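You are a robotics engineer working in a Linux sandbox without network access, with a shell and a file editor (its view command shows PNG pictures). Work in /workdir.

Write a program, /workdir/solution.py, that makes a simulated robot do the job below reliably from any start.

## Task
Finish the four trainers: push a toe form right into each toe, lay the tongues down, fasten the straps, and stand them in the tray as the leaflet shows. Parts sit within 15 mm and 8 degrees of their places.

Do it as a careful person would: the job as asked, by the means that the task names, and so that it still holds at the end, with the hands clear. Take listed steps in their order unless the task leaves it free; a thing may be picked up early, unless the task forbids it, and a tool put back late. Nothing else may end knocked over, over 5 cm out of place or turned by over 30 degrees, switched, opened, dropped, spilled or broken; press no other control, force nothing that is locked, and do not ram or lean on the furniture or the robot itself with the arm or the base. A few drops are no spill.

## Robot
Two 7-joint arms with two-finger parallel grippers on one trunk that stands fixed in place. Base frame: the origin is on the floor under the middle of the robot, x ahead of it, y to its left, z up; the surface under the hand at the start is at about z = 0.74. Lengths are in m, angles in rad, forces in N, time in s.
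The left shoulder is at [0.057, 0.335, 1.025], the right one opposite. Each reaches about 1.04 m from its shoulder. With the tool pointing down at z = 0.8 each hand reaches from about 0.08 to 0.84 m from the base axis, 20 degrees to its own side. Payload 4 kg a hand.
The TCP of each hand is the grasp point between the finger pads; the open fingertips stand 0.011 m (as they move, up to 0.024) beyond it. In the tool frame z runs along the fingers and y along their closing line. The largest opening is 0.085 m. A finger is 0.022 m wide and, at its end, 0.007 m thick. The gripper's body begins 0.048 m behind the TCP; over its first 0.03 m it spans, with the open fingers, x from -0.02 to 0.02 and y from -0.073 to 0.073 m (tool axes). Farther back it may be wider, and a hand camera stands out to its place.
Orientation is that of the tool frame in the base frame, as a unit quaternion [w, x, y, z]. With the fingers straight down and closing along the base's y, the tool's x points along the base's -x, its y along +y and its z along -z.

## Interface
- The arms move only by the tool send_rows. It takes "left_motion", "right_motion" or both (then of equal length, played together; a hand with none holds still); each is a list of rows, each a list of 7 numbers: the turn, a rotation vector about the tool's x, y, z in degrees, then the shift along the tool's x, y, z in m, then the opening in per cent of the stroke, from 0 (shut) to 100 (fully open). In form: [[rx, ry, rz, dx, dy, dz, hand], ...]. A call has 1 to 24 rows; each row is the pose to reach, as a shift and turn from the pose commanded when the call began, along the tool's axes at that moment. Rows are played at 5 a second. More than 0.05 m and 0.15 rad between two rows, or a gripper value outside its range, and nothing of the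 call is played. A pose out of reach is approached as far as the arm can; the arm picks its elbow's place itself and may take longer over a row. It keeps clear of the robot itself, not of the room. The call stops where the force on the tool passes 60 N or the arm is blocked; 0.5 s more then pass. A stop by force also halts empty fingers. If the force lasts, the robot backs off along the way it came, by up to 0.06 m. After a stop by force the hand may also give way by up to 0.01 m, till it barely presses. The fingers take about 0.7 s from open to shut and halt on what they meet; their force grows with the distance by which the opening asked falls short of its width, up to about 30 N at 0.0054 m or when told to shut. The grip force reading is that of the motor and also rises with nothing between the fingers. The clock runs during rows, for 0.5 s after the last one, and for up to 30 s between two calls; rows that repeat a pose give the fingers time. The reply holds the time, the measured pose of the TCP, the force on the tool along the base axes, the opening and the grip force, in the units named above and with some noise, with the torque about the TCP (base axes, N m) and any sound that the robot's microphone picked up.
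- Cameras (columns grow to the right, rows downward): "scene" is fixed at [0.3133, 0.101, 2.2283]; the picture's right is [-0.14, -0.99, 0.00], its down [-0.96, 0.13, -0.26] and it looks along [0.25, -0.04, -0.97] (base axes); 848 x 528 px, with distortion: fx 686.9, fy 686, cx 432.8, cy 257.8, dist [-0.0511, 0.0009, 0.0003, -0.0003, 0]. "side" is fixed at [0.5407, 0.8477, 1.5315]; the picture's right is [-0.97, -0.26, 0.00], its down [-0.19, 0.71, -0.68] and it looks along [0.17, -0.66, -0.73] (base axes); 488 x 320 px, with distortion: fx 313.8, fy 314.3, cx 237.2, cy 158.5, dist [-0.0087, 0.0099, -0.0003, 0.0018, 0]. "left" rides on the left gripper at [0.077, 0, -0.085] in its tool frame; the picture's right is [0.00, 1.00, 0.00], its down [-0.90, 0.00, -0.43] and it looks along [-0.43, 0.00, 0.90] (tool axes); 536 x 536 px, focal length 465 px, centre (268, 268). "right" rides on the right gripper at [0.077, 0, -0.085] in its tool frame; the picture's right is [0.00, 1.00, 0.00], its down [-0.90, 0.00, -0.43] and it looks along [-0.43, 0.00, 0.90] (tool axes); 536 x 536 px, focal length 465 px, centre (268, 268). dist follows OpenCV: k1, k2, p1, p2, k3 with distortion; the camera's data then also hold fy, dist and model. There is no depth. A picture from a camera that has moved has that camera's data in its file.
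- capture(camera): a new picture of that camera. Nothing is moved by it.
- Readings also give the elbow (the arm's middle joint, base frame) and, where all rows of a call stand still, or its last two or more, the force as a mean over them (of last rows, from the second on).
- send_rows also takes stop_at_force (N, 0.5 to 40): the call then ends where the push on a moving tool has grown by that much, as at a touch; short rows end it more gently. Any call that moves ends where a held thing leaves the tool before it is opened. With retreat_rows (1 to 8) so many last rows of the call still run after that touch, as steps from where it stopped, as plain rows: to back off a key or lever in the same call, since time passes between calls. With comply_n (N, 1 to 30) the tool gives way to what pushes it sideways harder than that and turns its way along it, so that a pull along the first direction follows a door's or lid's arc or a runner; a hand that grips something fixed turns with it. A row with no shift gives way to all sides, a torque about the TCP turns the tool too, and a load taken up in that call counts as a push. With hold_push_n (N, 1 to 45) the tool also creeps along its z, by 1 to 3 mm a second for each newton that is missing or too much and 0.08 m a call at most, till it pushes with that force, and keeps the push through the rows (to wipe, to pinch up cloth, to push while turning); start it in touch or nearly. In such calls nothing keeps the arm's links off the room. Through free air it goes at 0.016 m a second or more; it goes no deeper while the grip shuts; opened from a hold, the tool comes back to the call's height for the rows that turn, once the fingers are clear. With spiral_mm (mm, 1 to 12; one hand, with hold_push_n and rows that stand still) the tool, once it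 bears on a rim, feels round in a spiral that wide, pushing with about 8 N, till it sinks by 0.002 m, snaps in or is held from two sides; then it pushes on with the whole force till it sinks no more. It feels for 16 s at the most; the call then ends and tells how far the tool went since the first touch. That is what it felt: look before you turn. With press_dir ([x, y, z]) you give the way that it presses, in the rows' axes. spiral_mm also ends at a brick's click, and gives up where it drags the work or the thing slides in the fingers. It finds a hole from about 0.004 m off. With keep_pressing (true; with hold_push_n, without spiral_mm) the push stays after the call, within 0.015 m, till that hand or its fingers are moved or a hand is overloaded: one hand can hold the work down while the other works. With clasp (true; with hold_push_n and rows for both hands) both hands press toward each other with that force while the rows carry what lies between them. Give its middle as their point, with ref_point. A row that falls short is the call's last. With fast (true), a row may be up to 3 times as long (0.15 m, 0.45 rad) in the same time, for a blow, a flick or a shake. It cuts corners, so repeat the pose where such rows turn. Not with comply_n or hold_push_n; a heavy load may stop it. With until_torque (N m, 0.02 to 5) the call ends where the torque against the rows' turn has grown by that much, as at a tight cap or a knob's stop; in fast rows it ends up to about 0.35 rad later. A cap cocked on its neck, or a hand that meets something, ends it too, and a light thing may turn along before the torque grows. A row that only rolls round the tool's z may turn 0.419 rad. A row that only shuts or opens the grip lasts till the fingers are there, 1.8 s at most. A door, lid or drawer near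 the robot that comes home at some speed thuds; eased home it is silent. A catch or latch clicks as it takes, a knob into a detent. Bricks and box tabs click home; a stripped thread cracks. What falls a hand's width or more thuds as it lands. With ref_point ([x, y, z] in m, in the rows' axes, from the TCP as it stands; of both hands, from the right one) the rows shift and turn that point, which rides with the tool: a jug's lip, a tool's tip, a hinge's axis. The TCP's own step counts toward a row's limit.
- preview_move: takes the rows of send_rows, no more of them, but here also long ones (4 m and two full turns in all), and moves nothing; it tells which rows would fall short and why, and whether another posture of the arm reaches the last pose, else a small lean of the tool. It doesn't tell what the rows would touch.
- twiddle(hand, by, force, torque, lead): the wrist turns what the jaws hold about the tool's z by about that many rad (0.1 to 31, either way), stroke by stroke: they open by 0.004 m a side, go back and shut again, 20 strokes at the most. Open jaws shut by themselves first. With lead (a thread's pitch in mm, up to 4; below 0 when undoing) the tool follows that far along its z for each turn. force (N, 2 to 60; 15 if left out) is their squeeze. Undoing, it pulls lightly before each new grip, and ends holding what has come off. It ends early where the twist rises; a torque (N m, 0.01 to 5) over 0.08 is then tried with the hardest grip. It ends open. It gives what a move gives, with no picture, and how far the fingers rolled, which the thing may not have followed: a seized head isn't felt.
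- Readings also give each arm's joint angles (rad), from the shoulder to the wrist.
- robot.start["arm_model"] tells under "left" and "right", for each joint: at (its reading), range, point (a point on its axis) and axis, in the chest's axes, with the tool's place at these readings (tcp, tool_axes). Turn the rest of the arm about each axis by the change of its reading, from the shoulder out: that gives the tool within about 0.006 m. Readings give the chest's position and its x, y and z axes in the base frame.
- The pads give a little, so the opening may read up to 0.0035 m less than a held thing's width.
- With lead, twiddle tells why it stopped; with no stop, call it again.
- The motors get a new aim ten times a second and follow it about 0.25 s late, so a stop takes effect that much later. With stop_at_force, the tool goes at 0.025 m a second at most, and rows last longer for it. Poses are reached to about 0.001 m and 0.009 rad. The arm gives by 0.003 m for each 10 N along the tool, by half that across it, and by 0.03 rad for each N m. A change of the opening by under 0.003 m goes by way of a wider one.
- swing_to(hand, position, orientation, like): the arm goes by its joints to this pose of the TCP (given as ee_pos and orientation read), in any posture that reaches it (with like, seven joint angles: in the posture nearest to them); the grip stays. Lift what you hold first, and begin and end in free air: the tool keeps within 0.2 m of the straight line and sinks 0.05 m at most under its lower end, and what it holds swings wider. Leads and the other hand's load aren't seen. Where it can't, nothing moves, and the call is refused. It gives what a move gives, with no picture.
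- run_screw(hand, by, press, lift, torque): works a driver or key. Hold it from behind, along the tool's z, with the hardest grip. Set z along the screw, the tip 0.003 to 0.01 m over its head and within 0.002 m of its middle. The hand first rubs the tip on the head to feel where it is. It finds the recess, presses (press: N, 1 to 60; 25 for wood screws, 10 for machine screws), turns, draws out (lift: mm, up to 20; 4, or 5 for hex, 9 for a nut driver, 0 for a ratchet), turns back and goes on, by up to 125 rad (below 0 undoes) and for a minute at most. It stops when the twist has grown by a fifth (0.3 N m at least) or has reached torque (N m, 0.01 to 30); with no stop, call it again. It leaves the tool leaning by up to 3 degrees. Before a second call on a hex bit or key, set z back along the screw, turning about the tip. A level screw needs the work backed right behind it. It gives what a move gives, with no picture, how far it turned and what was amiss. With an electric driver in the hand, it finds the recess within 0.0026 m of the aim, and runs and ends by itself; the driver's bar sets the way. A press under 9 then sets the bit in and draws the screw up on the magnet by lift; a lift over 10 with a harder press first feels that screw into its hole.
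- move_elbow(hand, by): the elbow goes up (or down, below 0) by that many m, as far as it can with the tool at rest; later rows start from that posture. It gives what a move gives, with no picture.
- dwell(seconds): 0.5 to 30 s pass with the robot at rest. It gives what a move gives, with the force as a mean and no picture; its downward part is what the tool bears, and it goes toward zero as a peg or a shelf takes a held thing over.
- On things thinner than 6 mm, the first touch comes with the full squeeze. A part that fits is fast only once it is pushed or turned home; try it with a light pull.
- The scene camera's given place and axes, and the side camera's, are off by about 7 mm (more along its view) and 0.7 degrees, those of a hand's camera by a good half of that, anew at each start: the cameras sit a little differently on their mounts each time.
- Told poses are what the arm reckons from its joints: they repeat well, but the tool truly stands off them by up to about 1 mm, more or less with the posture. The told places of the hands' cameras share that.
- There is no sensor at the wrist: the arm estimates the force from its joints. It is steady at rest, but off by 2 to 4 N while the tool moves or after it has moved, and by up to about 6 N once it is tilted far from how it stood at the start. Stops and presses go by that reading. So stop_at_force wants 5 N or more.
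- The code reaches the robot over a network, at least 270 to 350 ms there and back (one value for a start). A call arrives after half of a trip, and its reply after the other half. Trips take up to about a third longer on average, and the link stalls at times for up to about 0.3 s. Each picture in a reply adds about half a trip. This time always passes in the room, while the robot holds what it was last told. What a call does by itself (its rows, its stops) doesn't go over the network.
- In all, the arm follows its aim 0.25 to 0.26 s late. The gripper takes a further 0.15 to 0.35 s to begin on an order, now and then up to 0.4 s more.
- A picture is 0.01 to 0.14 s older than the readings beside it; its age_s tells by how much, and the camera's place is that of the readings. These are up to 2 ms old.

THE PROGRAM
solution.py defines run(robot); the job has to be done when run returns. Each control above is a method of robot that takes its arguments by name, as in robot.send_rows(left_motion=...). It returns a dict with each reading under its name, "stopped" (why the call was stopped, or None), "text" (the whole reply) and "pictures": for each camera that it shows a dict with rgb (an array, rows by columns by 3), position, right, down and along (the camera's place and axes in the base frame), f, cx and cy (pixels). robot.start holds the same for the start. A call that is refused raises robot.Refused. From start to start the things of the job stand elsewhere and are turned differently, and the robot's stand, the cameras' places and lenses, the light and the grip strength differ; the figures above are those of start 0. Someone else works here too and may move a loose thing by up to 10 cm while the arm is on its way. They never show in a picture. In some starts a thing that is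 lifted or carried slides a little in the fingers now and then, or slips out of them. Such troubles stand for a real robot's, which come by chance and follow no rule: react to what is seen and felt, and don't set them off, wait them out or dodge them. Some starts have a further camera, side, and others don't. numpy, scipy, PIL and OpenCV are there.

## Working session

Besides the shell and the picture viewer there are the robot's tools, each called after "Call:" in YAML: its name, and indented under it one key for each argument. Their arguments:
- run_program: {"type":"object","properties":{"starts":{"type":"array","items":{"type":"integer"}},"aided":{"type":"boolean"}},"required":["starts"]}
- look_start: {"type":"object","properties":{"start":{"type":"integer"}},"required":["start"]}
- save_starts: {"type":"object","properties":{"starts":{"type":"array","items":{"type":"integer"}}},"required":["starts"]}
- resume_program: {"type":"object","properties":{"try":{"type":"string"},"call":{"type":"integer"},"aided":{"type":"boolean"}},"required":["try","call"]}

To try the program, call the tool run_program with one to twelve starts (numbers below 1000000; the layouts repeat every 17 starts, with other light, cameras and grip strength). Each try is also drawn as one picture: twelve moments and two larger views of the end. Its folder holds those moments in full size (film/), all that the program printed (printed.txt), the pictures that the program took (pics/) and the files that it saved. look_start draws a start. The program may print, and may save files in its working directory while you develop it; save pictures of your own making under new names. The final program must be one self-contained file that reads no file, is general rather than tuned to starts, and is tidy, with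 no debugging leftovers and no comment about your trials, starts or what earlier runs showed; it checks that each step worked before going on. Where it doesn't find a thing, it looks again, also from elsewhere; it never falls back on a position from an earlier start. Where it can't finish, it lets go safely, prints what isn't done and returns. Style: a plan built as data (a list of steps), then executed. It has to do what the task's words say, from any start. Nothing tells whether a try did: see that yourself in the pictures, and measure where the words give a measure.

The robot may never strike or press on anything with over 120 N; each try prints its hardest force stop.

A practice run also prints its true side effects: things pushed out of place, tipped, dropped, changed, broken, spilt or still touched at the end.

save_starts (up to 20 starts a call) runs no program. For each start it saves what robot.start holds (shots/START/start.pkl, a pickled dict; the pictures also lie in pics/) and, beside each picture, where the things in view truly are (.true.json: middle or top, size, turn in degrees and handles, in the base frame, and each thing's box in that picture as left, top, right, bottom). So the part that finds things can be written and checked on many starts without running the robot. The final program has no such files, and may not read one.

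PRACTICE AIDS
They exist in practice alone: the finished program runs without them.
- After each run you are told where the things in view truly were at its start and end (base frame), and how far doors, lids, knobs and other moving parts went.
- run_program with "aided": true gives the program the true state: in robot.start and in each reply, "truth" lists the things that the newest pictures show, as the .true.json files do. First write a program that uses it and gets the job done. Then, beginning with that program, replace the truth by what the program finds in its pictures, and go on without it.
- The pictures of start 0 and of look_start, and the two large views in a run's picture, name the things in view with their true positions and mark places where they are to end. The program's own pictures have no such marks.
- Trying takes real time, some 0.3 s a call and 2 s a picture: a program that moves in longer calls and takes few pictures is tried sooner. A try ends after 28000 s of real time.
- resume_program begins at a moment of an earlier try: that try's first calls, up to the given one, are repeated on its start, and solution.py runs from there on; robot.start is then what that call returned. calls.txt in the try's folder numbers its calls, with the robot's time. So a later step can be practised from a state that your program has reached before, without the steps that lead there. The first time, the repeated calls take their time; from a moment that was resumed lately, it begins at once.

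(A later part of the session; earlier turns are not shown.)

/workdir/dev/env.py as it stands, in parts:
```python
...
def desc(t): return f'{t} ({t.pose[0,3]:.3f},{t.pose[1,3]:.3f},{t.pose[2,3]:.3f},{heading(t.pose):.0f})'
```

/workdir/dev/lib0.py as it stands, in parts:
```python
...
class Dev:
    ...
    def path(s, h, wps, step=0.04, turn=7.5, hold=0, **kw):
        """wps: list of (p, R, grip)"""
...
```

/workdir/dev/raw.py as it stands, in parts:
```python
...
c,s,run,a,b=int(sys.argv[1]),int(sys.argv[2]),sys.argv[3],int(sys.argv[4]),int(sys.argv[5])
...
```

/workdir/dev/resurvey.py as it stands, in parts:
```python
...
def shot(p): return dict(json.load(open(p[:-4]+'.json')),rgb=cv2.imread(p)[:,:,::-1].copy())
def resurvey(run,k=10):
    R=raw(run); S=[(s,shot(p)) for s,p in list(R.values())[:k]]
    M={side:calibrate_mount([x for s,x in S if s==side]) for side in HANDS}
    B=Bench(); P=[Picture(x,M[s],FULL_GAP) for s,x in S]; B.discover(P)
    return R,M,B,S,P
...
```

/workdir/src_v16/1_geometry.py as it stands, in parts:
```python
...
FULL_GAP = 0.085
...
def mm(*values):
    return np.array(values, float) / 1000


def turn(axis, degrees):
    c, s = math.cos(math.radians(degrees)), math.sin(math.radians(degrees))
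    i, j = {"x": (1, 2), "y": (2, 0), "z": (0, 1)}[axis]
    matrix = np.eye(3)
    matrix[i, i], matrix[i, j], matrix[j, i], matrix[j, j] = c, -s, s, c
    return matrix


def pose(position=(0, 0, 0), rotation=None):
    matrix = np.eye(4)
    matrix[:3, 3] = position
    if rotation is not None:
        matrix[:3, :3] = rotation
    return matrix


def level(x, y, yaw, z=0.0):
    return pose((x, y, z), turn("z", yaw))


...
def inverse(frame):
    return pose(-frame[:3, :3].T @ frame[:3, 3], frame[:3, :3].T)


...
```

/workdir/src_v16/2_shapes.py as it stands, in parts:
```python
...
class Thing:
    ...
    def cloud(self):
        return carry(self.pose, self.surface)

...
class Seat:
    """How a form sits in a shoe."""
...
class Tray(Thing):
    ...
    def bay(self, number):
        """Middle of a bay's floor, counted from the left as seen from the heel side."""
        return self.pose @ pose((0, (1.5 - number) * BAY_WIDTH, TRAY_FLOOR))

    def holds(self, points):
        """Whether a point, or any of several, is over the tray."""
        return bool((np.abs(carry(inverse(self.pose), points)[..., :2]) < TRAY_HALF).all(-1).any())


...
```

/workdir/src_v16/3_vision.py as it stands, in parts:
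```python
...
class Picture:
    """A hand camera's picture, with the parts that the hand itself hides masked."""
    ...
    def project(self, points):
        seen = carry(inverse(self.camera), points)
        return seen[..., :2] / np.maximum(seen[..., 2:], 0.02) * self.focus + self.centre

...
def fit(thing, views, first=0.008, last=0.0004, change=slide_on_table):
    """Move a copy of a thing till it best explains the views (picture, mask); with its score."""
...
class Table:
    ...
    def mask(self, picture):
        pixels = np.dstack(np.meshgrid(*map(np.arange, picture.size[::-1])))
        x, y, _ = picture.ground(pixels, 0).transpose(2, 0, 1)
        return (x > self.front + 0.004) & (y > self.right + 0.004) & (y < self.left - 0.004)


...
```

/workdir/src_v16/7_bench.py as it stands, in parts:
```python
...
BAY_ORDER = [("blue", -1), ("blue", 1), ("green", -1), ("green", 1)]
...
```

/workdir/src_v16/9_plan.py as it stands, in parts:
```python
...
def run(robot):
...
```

View /workdir/runs/053_start200/film.png

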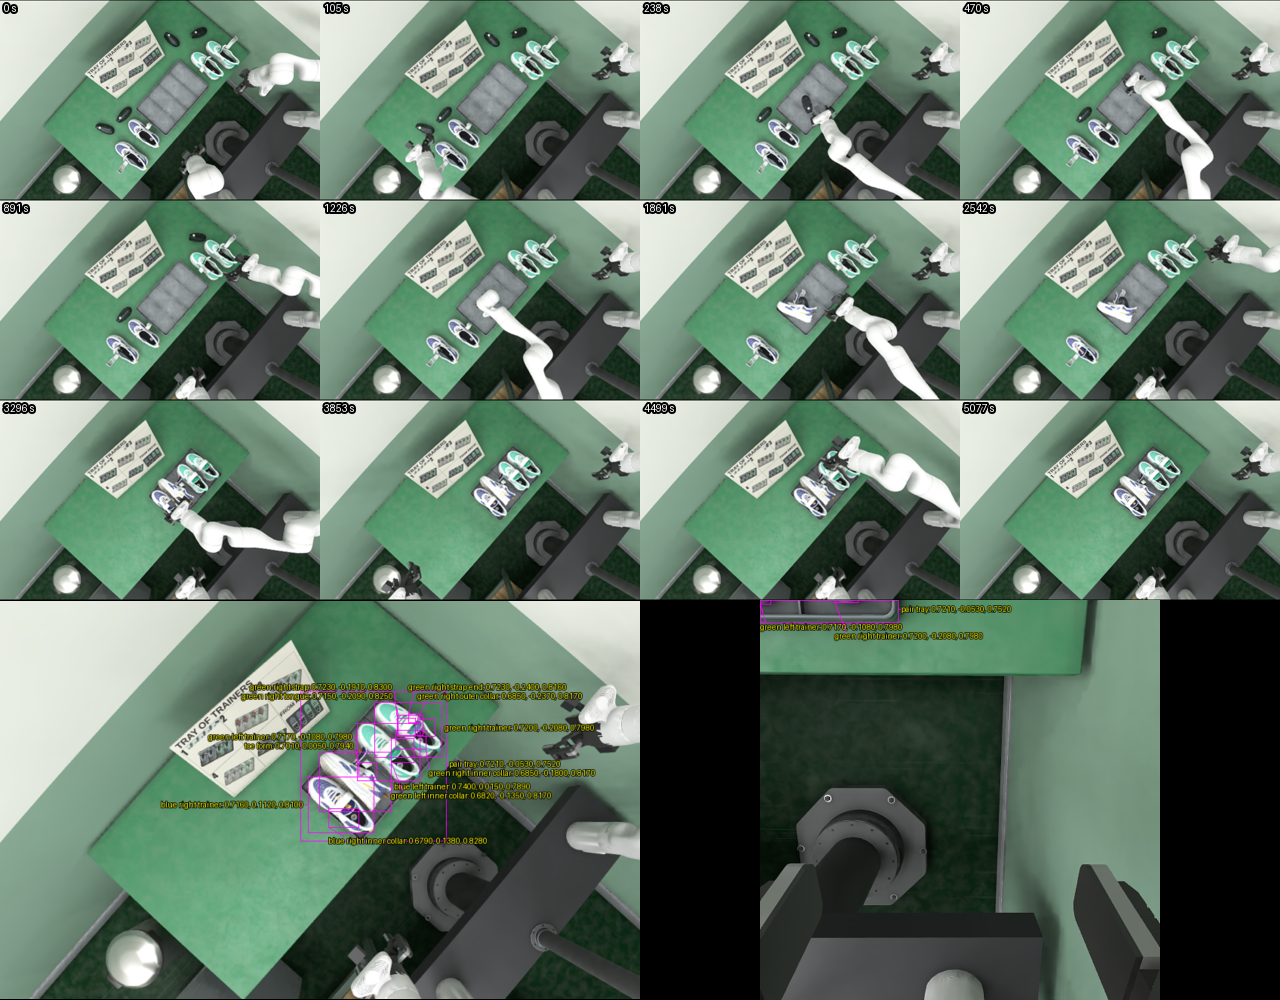

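View /workdir/runs/053_start199/film.png

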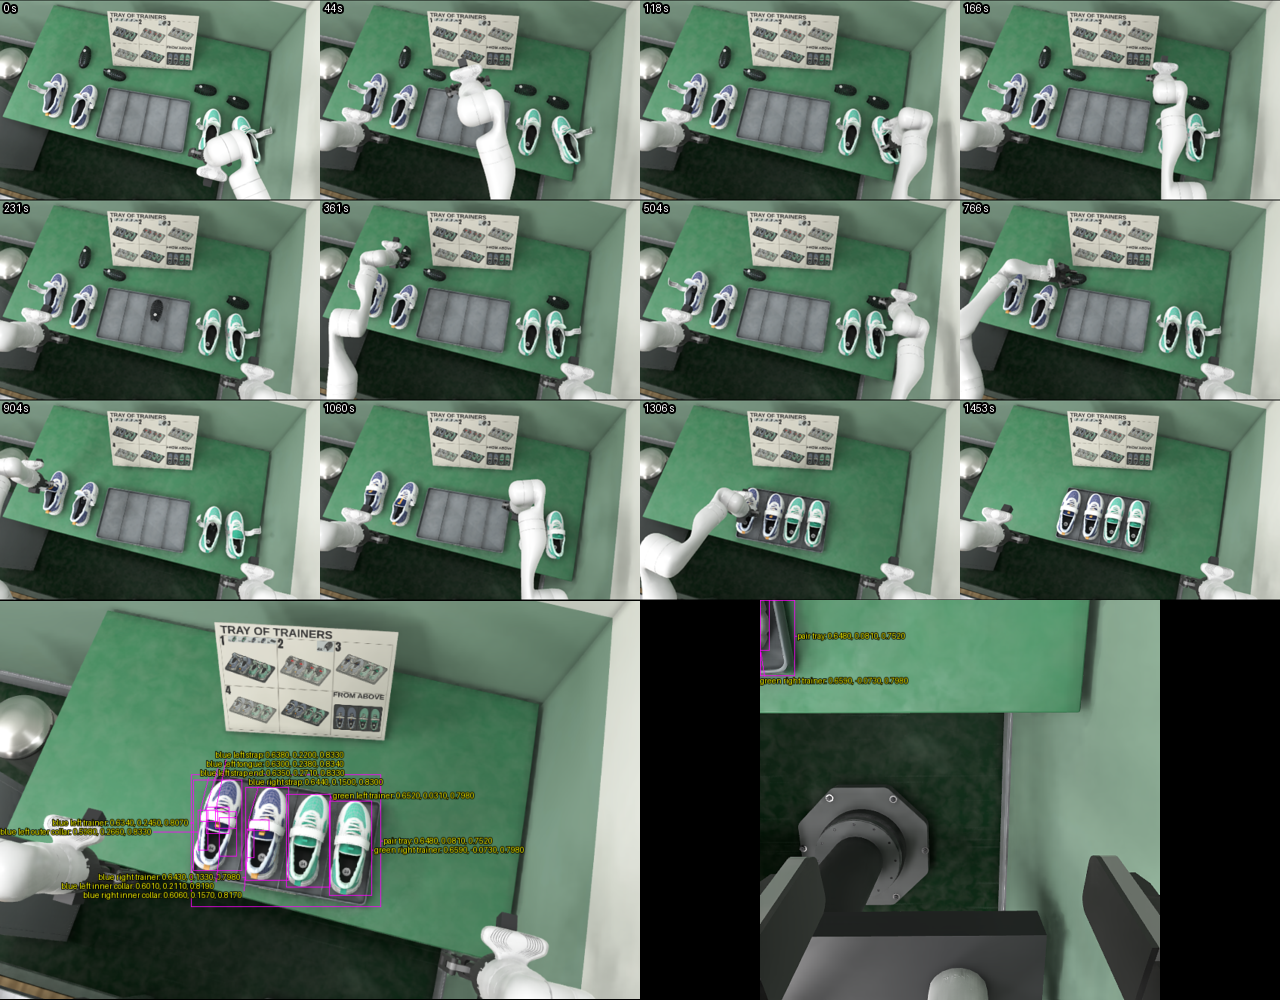

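```bash
cd /workdir; awk '$2>1226 && $2<1861' runs/053_start200/calls.txt | sed -n '1p;$p'; python3 - <<'EOF'
import glob
caps=[l.split() for l in open('runs/053_start200/calls.txt') if 'capture' in l]
pics=sorted(int(p.split('/')[-1].split('_')[0]) for p in glob.glob('runs/053_start200/pics/*.png'))
print(len(caps),len(pics))
pics=pics[-len(caps):]
print([(p,c[0],c[1]) for p,c in zip(pics,caps) if 1226<float(c[1])<1700][::3])
sel=[p for p,c in zip(pics,caps) if 1226<float(c[1])<1861]
import os
os.system(f'python3 dev/raw.py 10 160 053_start200 {sel[0]} {sel[59]}')
EOF
grep -n "def extractions" -A22 src/6_motions.py; grep -n "SHOE_GRIPS =" -B3 -A12 src/6_motions.py; grep -n "def shoe_moves" -A28 src/6_motions.py
```

```text
486 1227.5 s send_rows
786 1860.9 s swing_to
60
810 814
[(545, '491', '1243.1'), (561, '507', '1281.6'), (581, '526', '1317.8'), (588, '533', '1332.9'), (598, '543', '1354.8'), (617, '561', '1395.1'), (630, '574', '1422.0'), (648, '591', '1462.8'), (663, '606', '1494.4'), (679, '621', '1526.3'), (685, '627', '1535.3'), (691, '633', '1546.7'), (698, '640', '1563.5'), (705, '647', '1579.3'), (712, '653', '1593.6'), (718, '659', '1604.7'), (724, '665', '1617.0'), (730, '671', '1630.3'), (736, '677', '1641.0'), (742, '683', '1653.5'), (748, '689', '1666.7'), (755, '695', '1679.7'), (761, '701', '1690.6')]
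192:def extractions(hand, shoe, x):
193-    """Pinch the tail of a form that lies badly in a shoe, and draw it out."""
194-    form = shoe.pose @ pose(mm(x + 20, 0, 65), turn("y", 47)) @ ON_SIDE
195-    for pitch, roll in itertools.product((20, 10), (0, 6, -6)):
196-        above, pinch, *out = (shoe.pose @ fingertips((x - back, 0, z), aim(0, pitch, roll), 0.03)
197-                              for back, z in ((10, 141), (0, 91), (18, 121), (25, 181)))
198-        grip = Grip(0, inverse(form) @ pinch, 0.075, 0.03, 0.03, 0.03)
199-        yield motion((20 - pitch) / 10 + abs(roll) / 3, hand,
200-                     [Leg([above], grip.opening, shoe), Leg([pinch], grip.opening, shoe),
201-                      Leg(out, grip.width, shoe)], grip)
202-
203-
204-def insertions(hand, shoe, grip=LEAD_GRIPS[0]):
205-    """Lodge a form nose first between the collars, then ease it through."""
206-    def rim_at(*points):
207-        return [shoe.pose @ pose(mm(x, 0, z), turn("y", dip)) @ pose(mm(7, 0, -2.5)) @ grip.tool
208-                for x, z, dip in points]
209-
210-    lodge = rim_at((-30, 95, 58), (-30.5, 92.5, 52), (-34, 92.5, 46))
211-    yield motion(0, hand, [Leg(rim_at((-50, 165, 58)), WAIST, shoe, Form(inverse(grip.tool))),
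212-                           Leg(rim_at((-48, 128, 58)), WAIST, shoe), Leg(lodge, WAIST, shoe),
213-                           *fork_legs(shoe)], grip)
214-
53-               for roll in (0, 4, -4, 8, -8)]
54-FAR_GRIPS = [waist_grip(4 + pitch / 10, 4 - 14 * end, pitch * end)
55-             for pitch in (60, 65) for end in (1, -1)]
56:SHOE_GRIPS = [Grip(((pitch - 5) / 20) ** 2, fingertips((-32, 0, 53), aim(0, pitch, 0, spin), 0.085),
57-                   0.085, 0.073, 0.006, 0.003)
58-              for pitch in range(-35, 36, 5) for spin in (0, 180)]
59-COLLAR_GRIPS = [Grip(2 + (pitch / 25) ** 2,
60-                     fingertips((-52, 25 * side, 64), aim(10 * side, pitch, 0, spin), 0.008),
61-                     0.028, 0.008, 0.008, 0.006)
62-                for side in (1, -1) for pitch in range(-30, 41, 10) for spin in (0, 180)]
63-
64-
65-def carry_grips(form):
66-    return RIM_GRIPS + WALL_GRIPS if form.upturned else WAIST_GRIPS + FAR_GRIPS
67-
68-
311:def shoe_moves(hand, shoe, goal, grips, heights):
312-    """Grip a shoe, take it at one of the heights to a goal, turning either way, and let go."""
313-    shortest = wrapped(heading(goal) - heading(shoe.pose))
314-    swings = [shortest] + ([shortest - math.copysign(360, shortest)] if abs(shortest) > 100 else [])
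315-    for grip, height, swing in itertools.product(grips, heights, swings):
316-        begin, end = shoe.pose @ grip.tool, goal @ grip.tool
317-        if not (hand.arm.reaches(begin) and hand.arm.reaches(end)):
318-            continue
319-        shares = np.linspace(0, 1, 2 + int(abs(swing) / 20))
320-        way = [hand.arm.drawn_in(level(*(shoe.pose + share * (goal - shoe.pose))[:2, 3],
321-                                       heading(shoe.pose) + share * swing, TABLE_Z + height)
322-                                 @ grip.tool) for share in shares]
323-        clear = min(height, 0.035)
324-        load = replace(shoe, pose=inverse(grip.tool))
325-        yield motion(grip.cost + 10 * height + abs(swing) / 360, hand,
326-                     [Leg([over(hand, begin, 0.06)], grip.opening, shoe),
327-                      Leg([begin], grip.opening, shoe),
328-                      Leg([shifted(begin, z=clear), way[0]], grip.width),
329-                      Leg(way[1:], grip.width, load=load),
330-                      Leg([shifted(end, z=clear), end], grip.width),
331-                      Leg([end, over(hand, end, 0.06)], grip.opening, replace(shoe, pose=goal))],
332-                     (grip, goal))
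333-
334-
```

View /workdir/v/show.png

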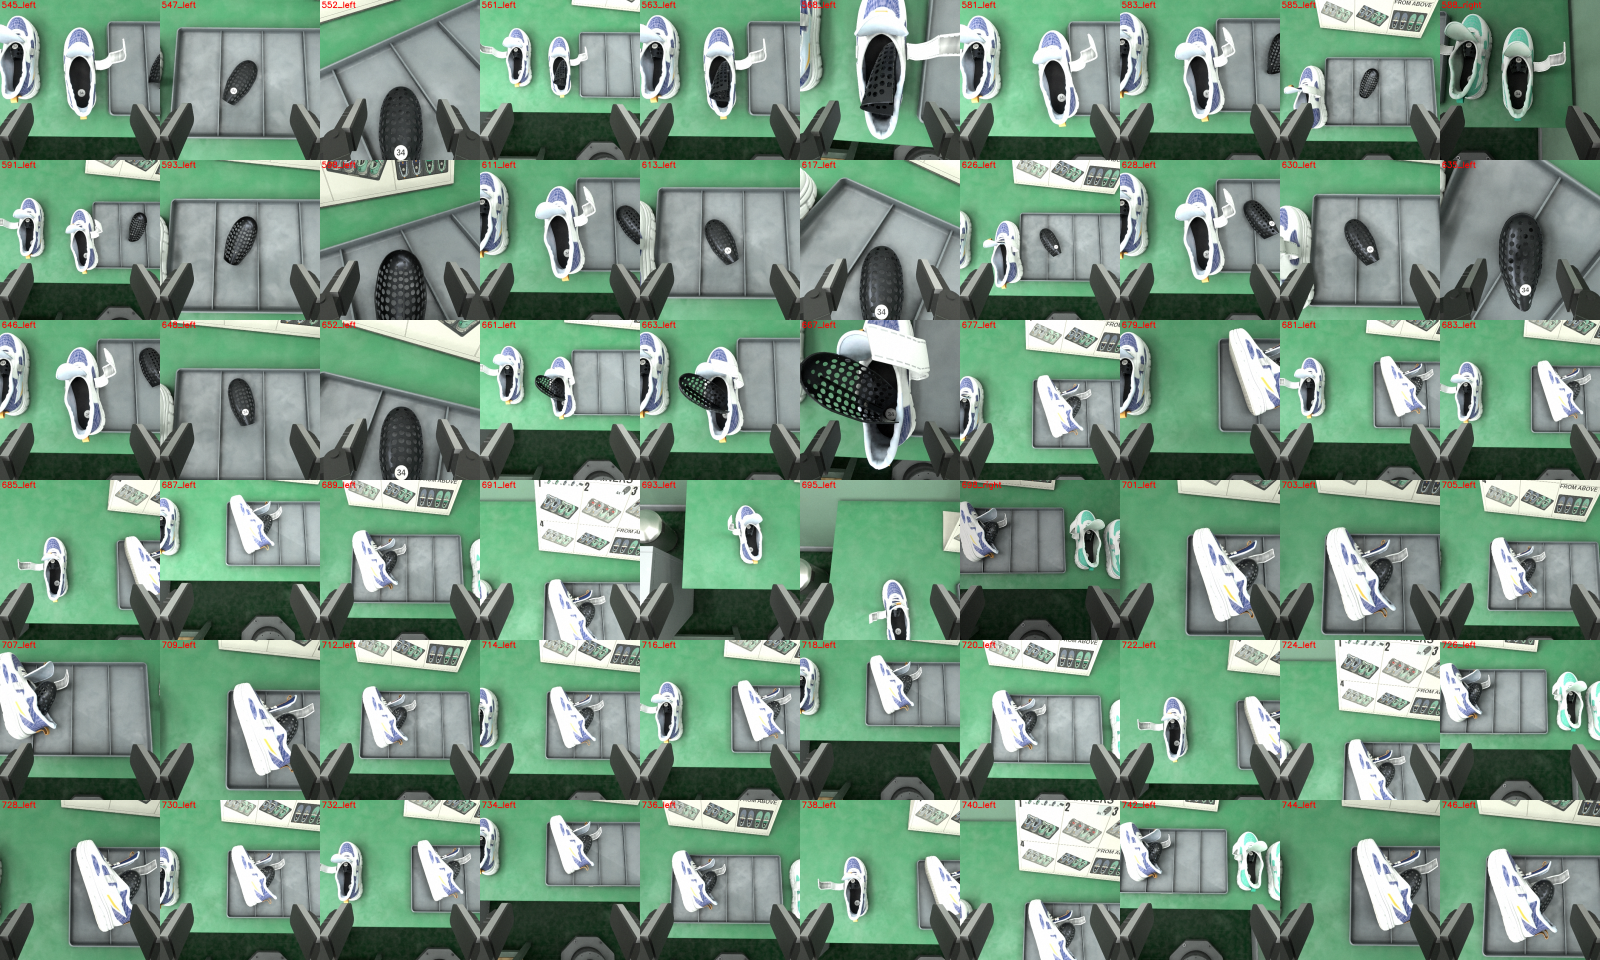

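```bash
cd /workdir; cat dev/resurvey.py; grep -n "^class Picture" -A112 src/3_vision.py | cut -d- -f2-; grep -n "^def fit(" -A28 src/3_vision.py | cut -d- -f2-; grep -n "^def likeness" -A10 src/3_vision.py | cut -d- -f2-; grep -n "^class Shoe" -B1 -A28 src/2_shapes.py | cut -d- -f2-; tail -75 runs/053_start199/calls.txt | head -45 | tr '\n' ';' | sed 's/ s / /g'; sed -n 509,527p runs/053_start200/calls.txt | tr '\n' ';'; sed -n 604,620p runs/053_start200/calls.txt | tr '\n' ';'
```

```text
import sys; sys.path.insert(0,'/workdir/dev')
from env import *
def raw(run):
    out={}
    for p in sorted(glob.glob(f'/workdir/runs/{run}/pics/*.png'),key=lambda p:int(p.split('/')[-1].split('_')[0])):
        n,side=p.split('/')[-1][:-4].split('_')
        if int(n): out[int(n)]=(side,p)
    return out
def shot(p): return dict(json.load(open(p[:-4]+'.json')),rgb=cv2.imread(p)[:,:,::-1].copy())
def resurvey(run,k=10):
    R=raw(run); S=[(s,shot(p)) for s,p in list(R.values())[:k]]
    M={side:calibrate_mount([x for s,x in S if s==side]) for side in HANDS}
    B=Bench(); P=[Picture(x,M[s],FULL_GAP) for s,x in S]; B.discover(P)
    return R,M,B,S,P
if __name__=='__main__':
    R,M,B,S,P=resurvey(sys.argv[1])
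    for t in B.things(): print(desc(t))
    ims=[]
    for n in map(int,sys.argv[2:]):
        s,p=R[n]; x=shot(p); Q=Picture(x,M[s],FULL_GAP); im=overlay(Q,x['rgb'],B.things(B.leaflet))
        if B.leaflet:
            for u,v in Q.project(B.leaflet.cloud())[:,:2]: cv2.circle(im,(int(u),int(v)),1,(255,0,0))
        ims.append(cv2.resize(im,(420,420)))
    print(list(R)[:12]); cv2.imwrite('/workdir/v/show.png',np.hstack(ims))
170:class Picture:
    """A hand camera's picture, with the parts that the hand itself hides masked."""

    def __init__(self, shot, mount, gap):
        self.tool = tool_of(shot)
        self.camera = self.tool @ mount
        self.focus, self.centre = shot["f"], np.array([shot["cx"], shot["cy"]]) - 0.5
        self.classes, self.bright = classify(shot["rgb"])
        self.size = self.bright.shape
        hidden = np.zeros(self.size, np.uint8)
        for box, side in itertools.product(corners(hand_boxes(gap)[:4]), (1, -1)):
            self.fill(hidden, carry(self.tool, box * (1, side, 1)), 1)
        self.free = cv2.dilate(hidden, np.ones((13, 13))) == 0
        self.evidence = np.stack([np.zeros(self.size, np.float32)] + [
            sum((weight * self.classes[name] for name, weight in weights.items()),
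                np.zeros(self.size, np.float32)) for weights in PATCHES.values()])

    def project(self, points):
        seen = carry(inverse(self.camera), points)
        return seen[..., :2] / np.maximum(seen[..., 2:], 0.02) * self.focus + self.centre

    def ground(self, pixels, height):
        """Where the pixels' rays are at that height over the table."""
        rays = (pixels - self.centre) / self.focus @ self.camera[:3, :2].T + self.camera[:3, 2]
        drop = TABLE_Z + height - self.camera[2, 3]
        return self.camera[:3, 3] + rays * drop / np.minimum(rays[..., 2:], -0.05)

    def sample(self, image, points):
        """The image at a grid of points, and which of them are in plain view."""
        u, v = np.float32(self.project(points)).transpose(2, 0, 1)
        return (cv2.remap(image, u, v, cv2.INTER_LINEAR),
                cv2.remap(np.float32(self.free), u, v, cv2.INTER_LINEAR) > 0.99)

    def fill(self, canvas, points, code, hull=True):
        outline = np.int32(np.round(self.project(points) * 16))
        cv2.fillPoly(canvas, [cv2.convexHull(outline) if hull else outline], code, shift=4)

    def draw(self, thing):
        canvas = np.zeros(self.size, np.uint8)
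        for kind, points, manner in patches(thing):
            points = carry(thing.pose, points)
            if manner in PATCH_CODES:
                layer = np.zeros_like(canvas)
                self.fill(layer, points, PATCH_CODES[manner])
                canvas[(layer == canvas) & (layer > 0)] = PATCH_CODES[kind]
            else:
                self.fill(canvas, points, PATCH_CODES[kind], manner == "hull")
        return canvas

    def besides(self, things):
        """Mask of what is hidden neither by the hand nor by these things."""
        covered = np.zeros(self.size, np.uint8)
        for thing in things:
            covered |= self.draw(thing) > PATCH_CODES["around"]
        return self.free & (cv2.dilate(covered, np.ones((5, 5))) == 0)

    def score(self, thing, mask):
        canvas = (self.draw(thing) * mask).ravel()
        pixels = np.flatnonzero(canvas)
        return float(self.evidence.reshape(len(self.evidence), -1)[canvas[pixels], pixels].sum())

    def pixel_area(self, place):
        return (carry(inverse(self.camera), place)[2] / self.focus) ** 2

    def support(self, thing, mask):
        """The score as an area, so that it can be compared between pictures."""
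        return self.score(thing, mask) * self.pixel_area(thing.pose[:3, 3])

    def in_view(self, thing, mask):
        u, v = np.float32(self.project(thing.cloud()[None, ::5])).transpose(2, 0, 1)
        return float(cv2.remap(np.float32(mask), u, v, cv2.INTER_NEAREST).mean())

    def blobs(self, image, mask, height, least_area):
        """Middles of the blobs of a class that cover at least that area, largest first."""
        solid = cv2.morphologyEx(np.uint8((image > 0.5) & mask), cv2.MORPH_OPEN, np.ones((7, 7)))
        _, _, stats, middles = cv2.connectedComponentsWithStats(solid)
        found = []
        for pixels, middle in zip(stats[1:, cv2.CC_STAT_AREA], middles[1:]):
            place = self.ground(middle, height)
            area = pixels * self.pixel_area(place)
            if area > least_area:
                found.append((area, place))
        return [place for _, place in sorted(found, key=lambda entry: -entry[0])]


def likeness(thing, picture, mask):
    """How well the least convincing visible patch of a thing matches; 1 is perfect."""
    allowance = Counter()
    if isinstance(thing, Shoe):
        tests = [(thing.colour, thing.colour), ("black", "dark"),
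                 ("leather", "white", "grey", thing.colour)]
        allowance[thing.colour] = 0.35  # the tongue or a form may cover much of the toe
    elif isinstance(thing, Form):
        tests = [("black", "dark"), ("around", "table", "grey", "white")]
    else:
        tests = [("shaded", "white", "grey", "dark"), ("around", "table", "dark")]
    canvas, shares = picture.draw(thing) * mask, []
    for kind, *names in tests:
        patch = canvas == PATCH_CODES[kind]
        if patch.sum() * picture.pixel_area(thing.pose[:3, 3]) > 0.0008:
            shares.append(allowance[kind]
                          + sum(picture.classes[name][patch].mean() for name in names))
    return min(shares, default=0.0)


def slide_on_table(x, y, swing):
    return level(x, y, math.degrees(swing))


def fit(thing, views, first=0.008, last=0.0004, change=slide_on_table):
    """Move a copy of a thing till it best explains the views (picture, mask); with its score."""
    lever = 0.6 * np.abs(thing.surface).max()
    moves = [np.array(move) * sign for sign in (1, -1)
279:def fit(thing, views, first=0.008, last=0.0004, change=slide_on_table):
    """Move a copy of a thing till it best explains the views (picture, mask); with its score."""
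    lever = 0.6 * np.abs(thing.surface).max()
    moves = [np.array(move) * sign for sign in (1, -1)
             for move in ((1, 0, 0), (0, 1, 0), (0, 0, 1), (0, 0.7, 0.7), (0, 0.7, -0.7))]

    def score(candidate):
        return sum(picture.score(candidate, mask) for picture, mask in views)

    best, step = score(thing), first
    for _ in range(60):
        before = best
        for x, y, swing in np.array(moves) * step:
            candidate = replace(thing, pose=thing.pose @ change(x, y, swing / lever))
            value = score(candidate)
            if value > best:
                best, thing = value, candidate
        if best == before:
            step /= 2
            if step < last:
                break
    return best, thing


def best_fit(guesses, views, keep=2, first=0.008):
    guesses = sorted(guesses, key=lambda guess: -sum(p.score(guess, mask) for p, mask in views))
    rough = [fit(guess, views, first, 0.002) for guess in guesses[:keep]]
    return fit(max(rough, key=lambda entry: entry[0])[1], views, 0.001)[1]

255:def likeness(thing, picture, mask):
    """How well the least convincing visible patch of a thing matches; 1 is perfect."""
    allowance = Counter()
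    if isinstance(thing, Shoe):
        tests = [(thing.colour, thing.colour), ("black", "dark"),
                 ("leather", "white", "grey", thing.colour)]
        allowance[thing.colour] = 0.35  # the tongue or a form may cover much of the toe
    elif isinstance(thing, Form):
        tests = [("black", "dark"), ("around", "table", "grey", "white")]
    else:
        tests = [("shaded", "white", "grey", "dark"), ("around", "table", "dark")]
@dataclass(eq=False)
94:class Shoe(Thing):
    colour: str
    side: int  # where the strap is hinged: +1 (its left) on a right shoe, -1 on a left shoe
    seat: Seat = None
    tongue_down: bool = False
    strapped: bool = False
    straightenings: int = 0

    @property
    def filled(self):
        """The form is home, and as straight as it will go within the task's tolerance."""
        leeway = min(4.5 + 0.8 * self.straightenings, 9.3)
        return (bool(self.seat) and self.seat.shortfall < HOME
                and abs(self.seat.skew - FORM_LINE * self.side) < leeway)

    @property
    def nearly_filled(self):
        return bool(self.seat) and self.seat.shortfall <= 2 * HOME

    @property
    def surface(self):
        return shoe_surface(self.side, self.tongue_down, self.strapped)

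    def __str__(self):
        return f"{self.colour} {'right' if self.side > 0 else 'left'} trainer"


@dataclass(eq=False)
class Form(Thing):
565 1331.9 send_rows;566 1334.0 send_rows;567 1335.9 send_rows;568 1337.1 send_rows;569 1339.9 send_rows;570 1341.5 send_rows;571 1343.3 send_rows;572 1345.0 send_rows;573 1348.7 swing_to;574 1349.0 capture;575 1352.7 swing_to;576 1353.0 capture;577 1356.0 swing_to;578 1357.7 send_rows;579 1358.2 capture;580 1361.9 send_rows;581 1364.1 send_rows;582 1365.7 send_rows;583 1366.9 send_rows;584 1369.7 send_rows;585 1371.3 send_rows;586 1373.1 send_rows;587 1374.8 send_rows;588 1377.8 swing_to;589 1378.0 capture;590 1381.9 swing_to;591 1382.2 capture;592 1383.9 swing_to;593 1384.2 capture;594 1385.7 swing_to;595 1386.0 capture;596 1387.5 swing_to;597 1387.8 capture;598 1390.8 swing_to;599 1391.1 capture;600 1395.0 swing_to;601 1397.8 swing_to;602 1399.5 send_rows;603 1399.8 capture;604 1403.5 send_rows;605 1405.1 send_rows;606 1406.8 send_rows;607 1408.0 send_rows;608 1410.9 send_rows;609 1412.5 send_rows;509 1284.9 s capture;510 1287.2 s send_rows;511 1289.2 s swing_to;512 1290.7 s send_rows;513 1291.0 s capture;514 1294.5 s send_rows;515 1296.8 s send_rows;516 1298.3 s send_rows;517 1304.0 s send_rows;518 1305.0 s send_rows;519 1306.1 s send_rows;520 1307.6 s send_rows;521 1309.7 s send_rows;522 1311.6 s send_rows;523 1313.3 s send_rows;524 1315.2 s send_rows;525 1317.4 s swing_to;526 1317.8 s capture;527 1320.3 s swing_to;604 1490.6 s capture;605 1494.0 s swing_to;606 1494.4 s capture;607 1497.3 s send_rows;608 1499.2 s swing_to;609 1500.7 s send_rows;610 1501.1 s capture;611 1504.7 s send_rows;612 1507.1 s send_rows;613 1508.5 s send_rows;614 1512.7 s send_rows;615 1514.2 s send_rows;616 1516.5 s send_rows;617 1518.3 s send_rows;618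 1521.0 s swing_to;619 1521.3 s capture;620 1525.9 s swing_to;
```

```bash
cd /workdir; cat > dev/lean.py <<'EOF'
import sys; sys.path.insert(0,'/workdir/dev')
from resurvey import *
from multiprocessing import Pool
def leaned(shoe,side,deg=13):
    edge=pose(mm(0,-32*side,0))
    return replace(shoe,pose=shoe.pose@pose(mm(0,12*side,0))@edge@pose(rotation=turn('x',deg*side))@inverse(edge))
def test(P,B,shoe):
    m=B.mask(P,shoe); s0,f0=fit(shoe,[(P,m)],0.008)
    r=[fit(leaned(f0,s),[(P,m)],0.004) for s in (1,-1)]
    return f0,[x[0]/s0 for x in r],[x[1] for x in r]
def one(run):
    R,M,B,S,P=resurvey(run); out=[]; start={s:s.pose for s in B.shoes}
    if run.endswith('200'):
        shoe=next(s for s in B.shoes if str(s).startswith('blue left')); B.forms=[]
        for n in (545,563,581,583,611,628,646,663):
            s,p=R[n]; Q=Picture(shot(p),M[s],FULL_GAP); f,r,fs=test(Q,B,shoe); shoe.pose=f.pose
            out.append(f'{n} {np.round(r,3)} {desc(f)} holds {B.tray.holds(f.cloud())}\n')
        return run+' '+' '.join(out)
    B.forms=[]
    if int(run.split('start')[1])%17 in (7,15): B.tray.pose=B.tray.pose@level(0,0,180)
    for s in B.shoes: s.pose=B.tray.bay(BAY_ORDER.index((s.colour,s.side))); s.tongue_down=s.strapped=True; s.seat=Seat(0)
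    for n in list(R)[-14::4]:
        s,p=R[n]; Q=Picture(shot(p),M[s],FULL_GAP); shoe=min(B.shoes,key=lambda x:abs(Q.project(x.pose[:3,3])[0]-268))
        f,r,fs=test(Q,B,shoe); out.append(f'{np.round(r,3)}'+(f' {desc(f)} -> {np.round(fs[np.argmax(r)].pose@[0,0,.053,1],3)}' if max(r)>1 else ''))
    return run+' '+' '.join(out)
if __name__=='__main__':
    with Pool(2) as p:
        for l in p.imap(one,sys.argv[1:]): print(l,flush=True)
EOF
export OMP_NUM_THREADS=1 OPENBLAS_NUM_THREADS=1; time python3 dev/lean.py 053_start{199,200,201,202,213,214,228,226}; grep -n "def holds" -B12 -A6 src/2_shapes.py
```

```text
053_start199 [0.782 0.798] [0.881 0.87 ] [0.864 0.857] [1.351 1.   ] blue left trainer (0.640,0.243,0.745,8) -> [0.636 0.245 0.805 1.   ]
053_start200 545 [0.763 0.785] blue left trainer (0.712,0.368,0.740,5) holds True
 563 [0.774 0.804] blue left trainer (0.712,0.368,0.740,4) holds True
 581 [0.793 1.259] blue left trainer (0.703,0.335,0.740,6) holds True
 583 [1.006 1.489] blue left trainer (0.704,0.336,0.740,5) holds True
 611 [1.013 1.475] blue left trainer (0.703,0.336,0.740,6) holds True
 628 [0.994 1.509] blue left trainer (0.703,0.336,0.740,6) holds True
 646 [1.011 1.487] blue left trainer (0.703,0.336,0.740,6) holds True
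 663 [0.851 1.273] blue left trainer (0.702,0.340,0.740,2) holds True

053_start201 [0.835 0.856] [0.867 0.866] [0.787 0.811] [0.832 0.815]
053_start202 [0.821 0.806] [0.812 0.832] [0.797 0.794] [0.793 0.802]
053_start213 [0.811 0.805] [0.849 0.812] [0.81  0.777] [0.816 0.824]
053_start214 [0.83  0.854] [0.86  0.863] [0.829 0.842] [0.805 0.816]
053_start228 [0.834 0.811] [0.822 0.83 ] [0.81  0.799] [0.826 0.831]
053_start226 [0.902 0.911] [0.895 0.912] [0.883 0.851] [0.812 0.882]
136-    """Its x runs along the bays, away from the wall that is labelled for the heels."""
137-
138-    surface = np.vstack(
139-        [skin(rectangle(*TRAY_HALF, 0.008), rectangle(*TRAY_HALF, TRAY_HEIGHT),
140-              rectangle(*(TRAY_HALF - 0.004), TRAY_HEIGHT))]
141-        + [skin(np.array([(x, k * BAY_WIDTH, 0.012) for x in (-TRAY_HALF[0], TRAY_HALF[0])]))
142-           for k in (-1, 0, 1)])
143-
144-    def bay(self, number):
145-        """Middle of a bay's floor, counted from the left as seen from the heel side."""
146-        return self.pose @ pose((0, (1.5 - number) * BAY_WIDTH, TRAY_FLOOR))
147-
148:    def holds(self, points):
149-        """Whether a point, or any of several, is over the tray."""
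150-        return bool((np.abs(carry(inverse(self.pose), points)[..., :2]) < TRAY_HALF).all(-1).any())
151-
152-
153-class Leaflet(Thing):
154-    """A card that leans back over its foot; its origin is the middle of its front edge."""
real	1m21.382s
user	2m28.262s
sys	0m1.573s
```

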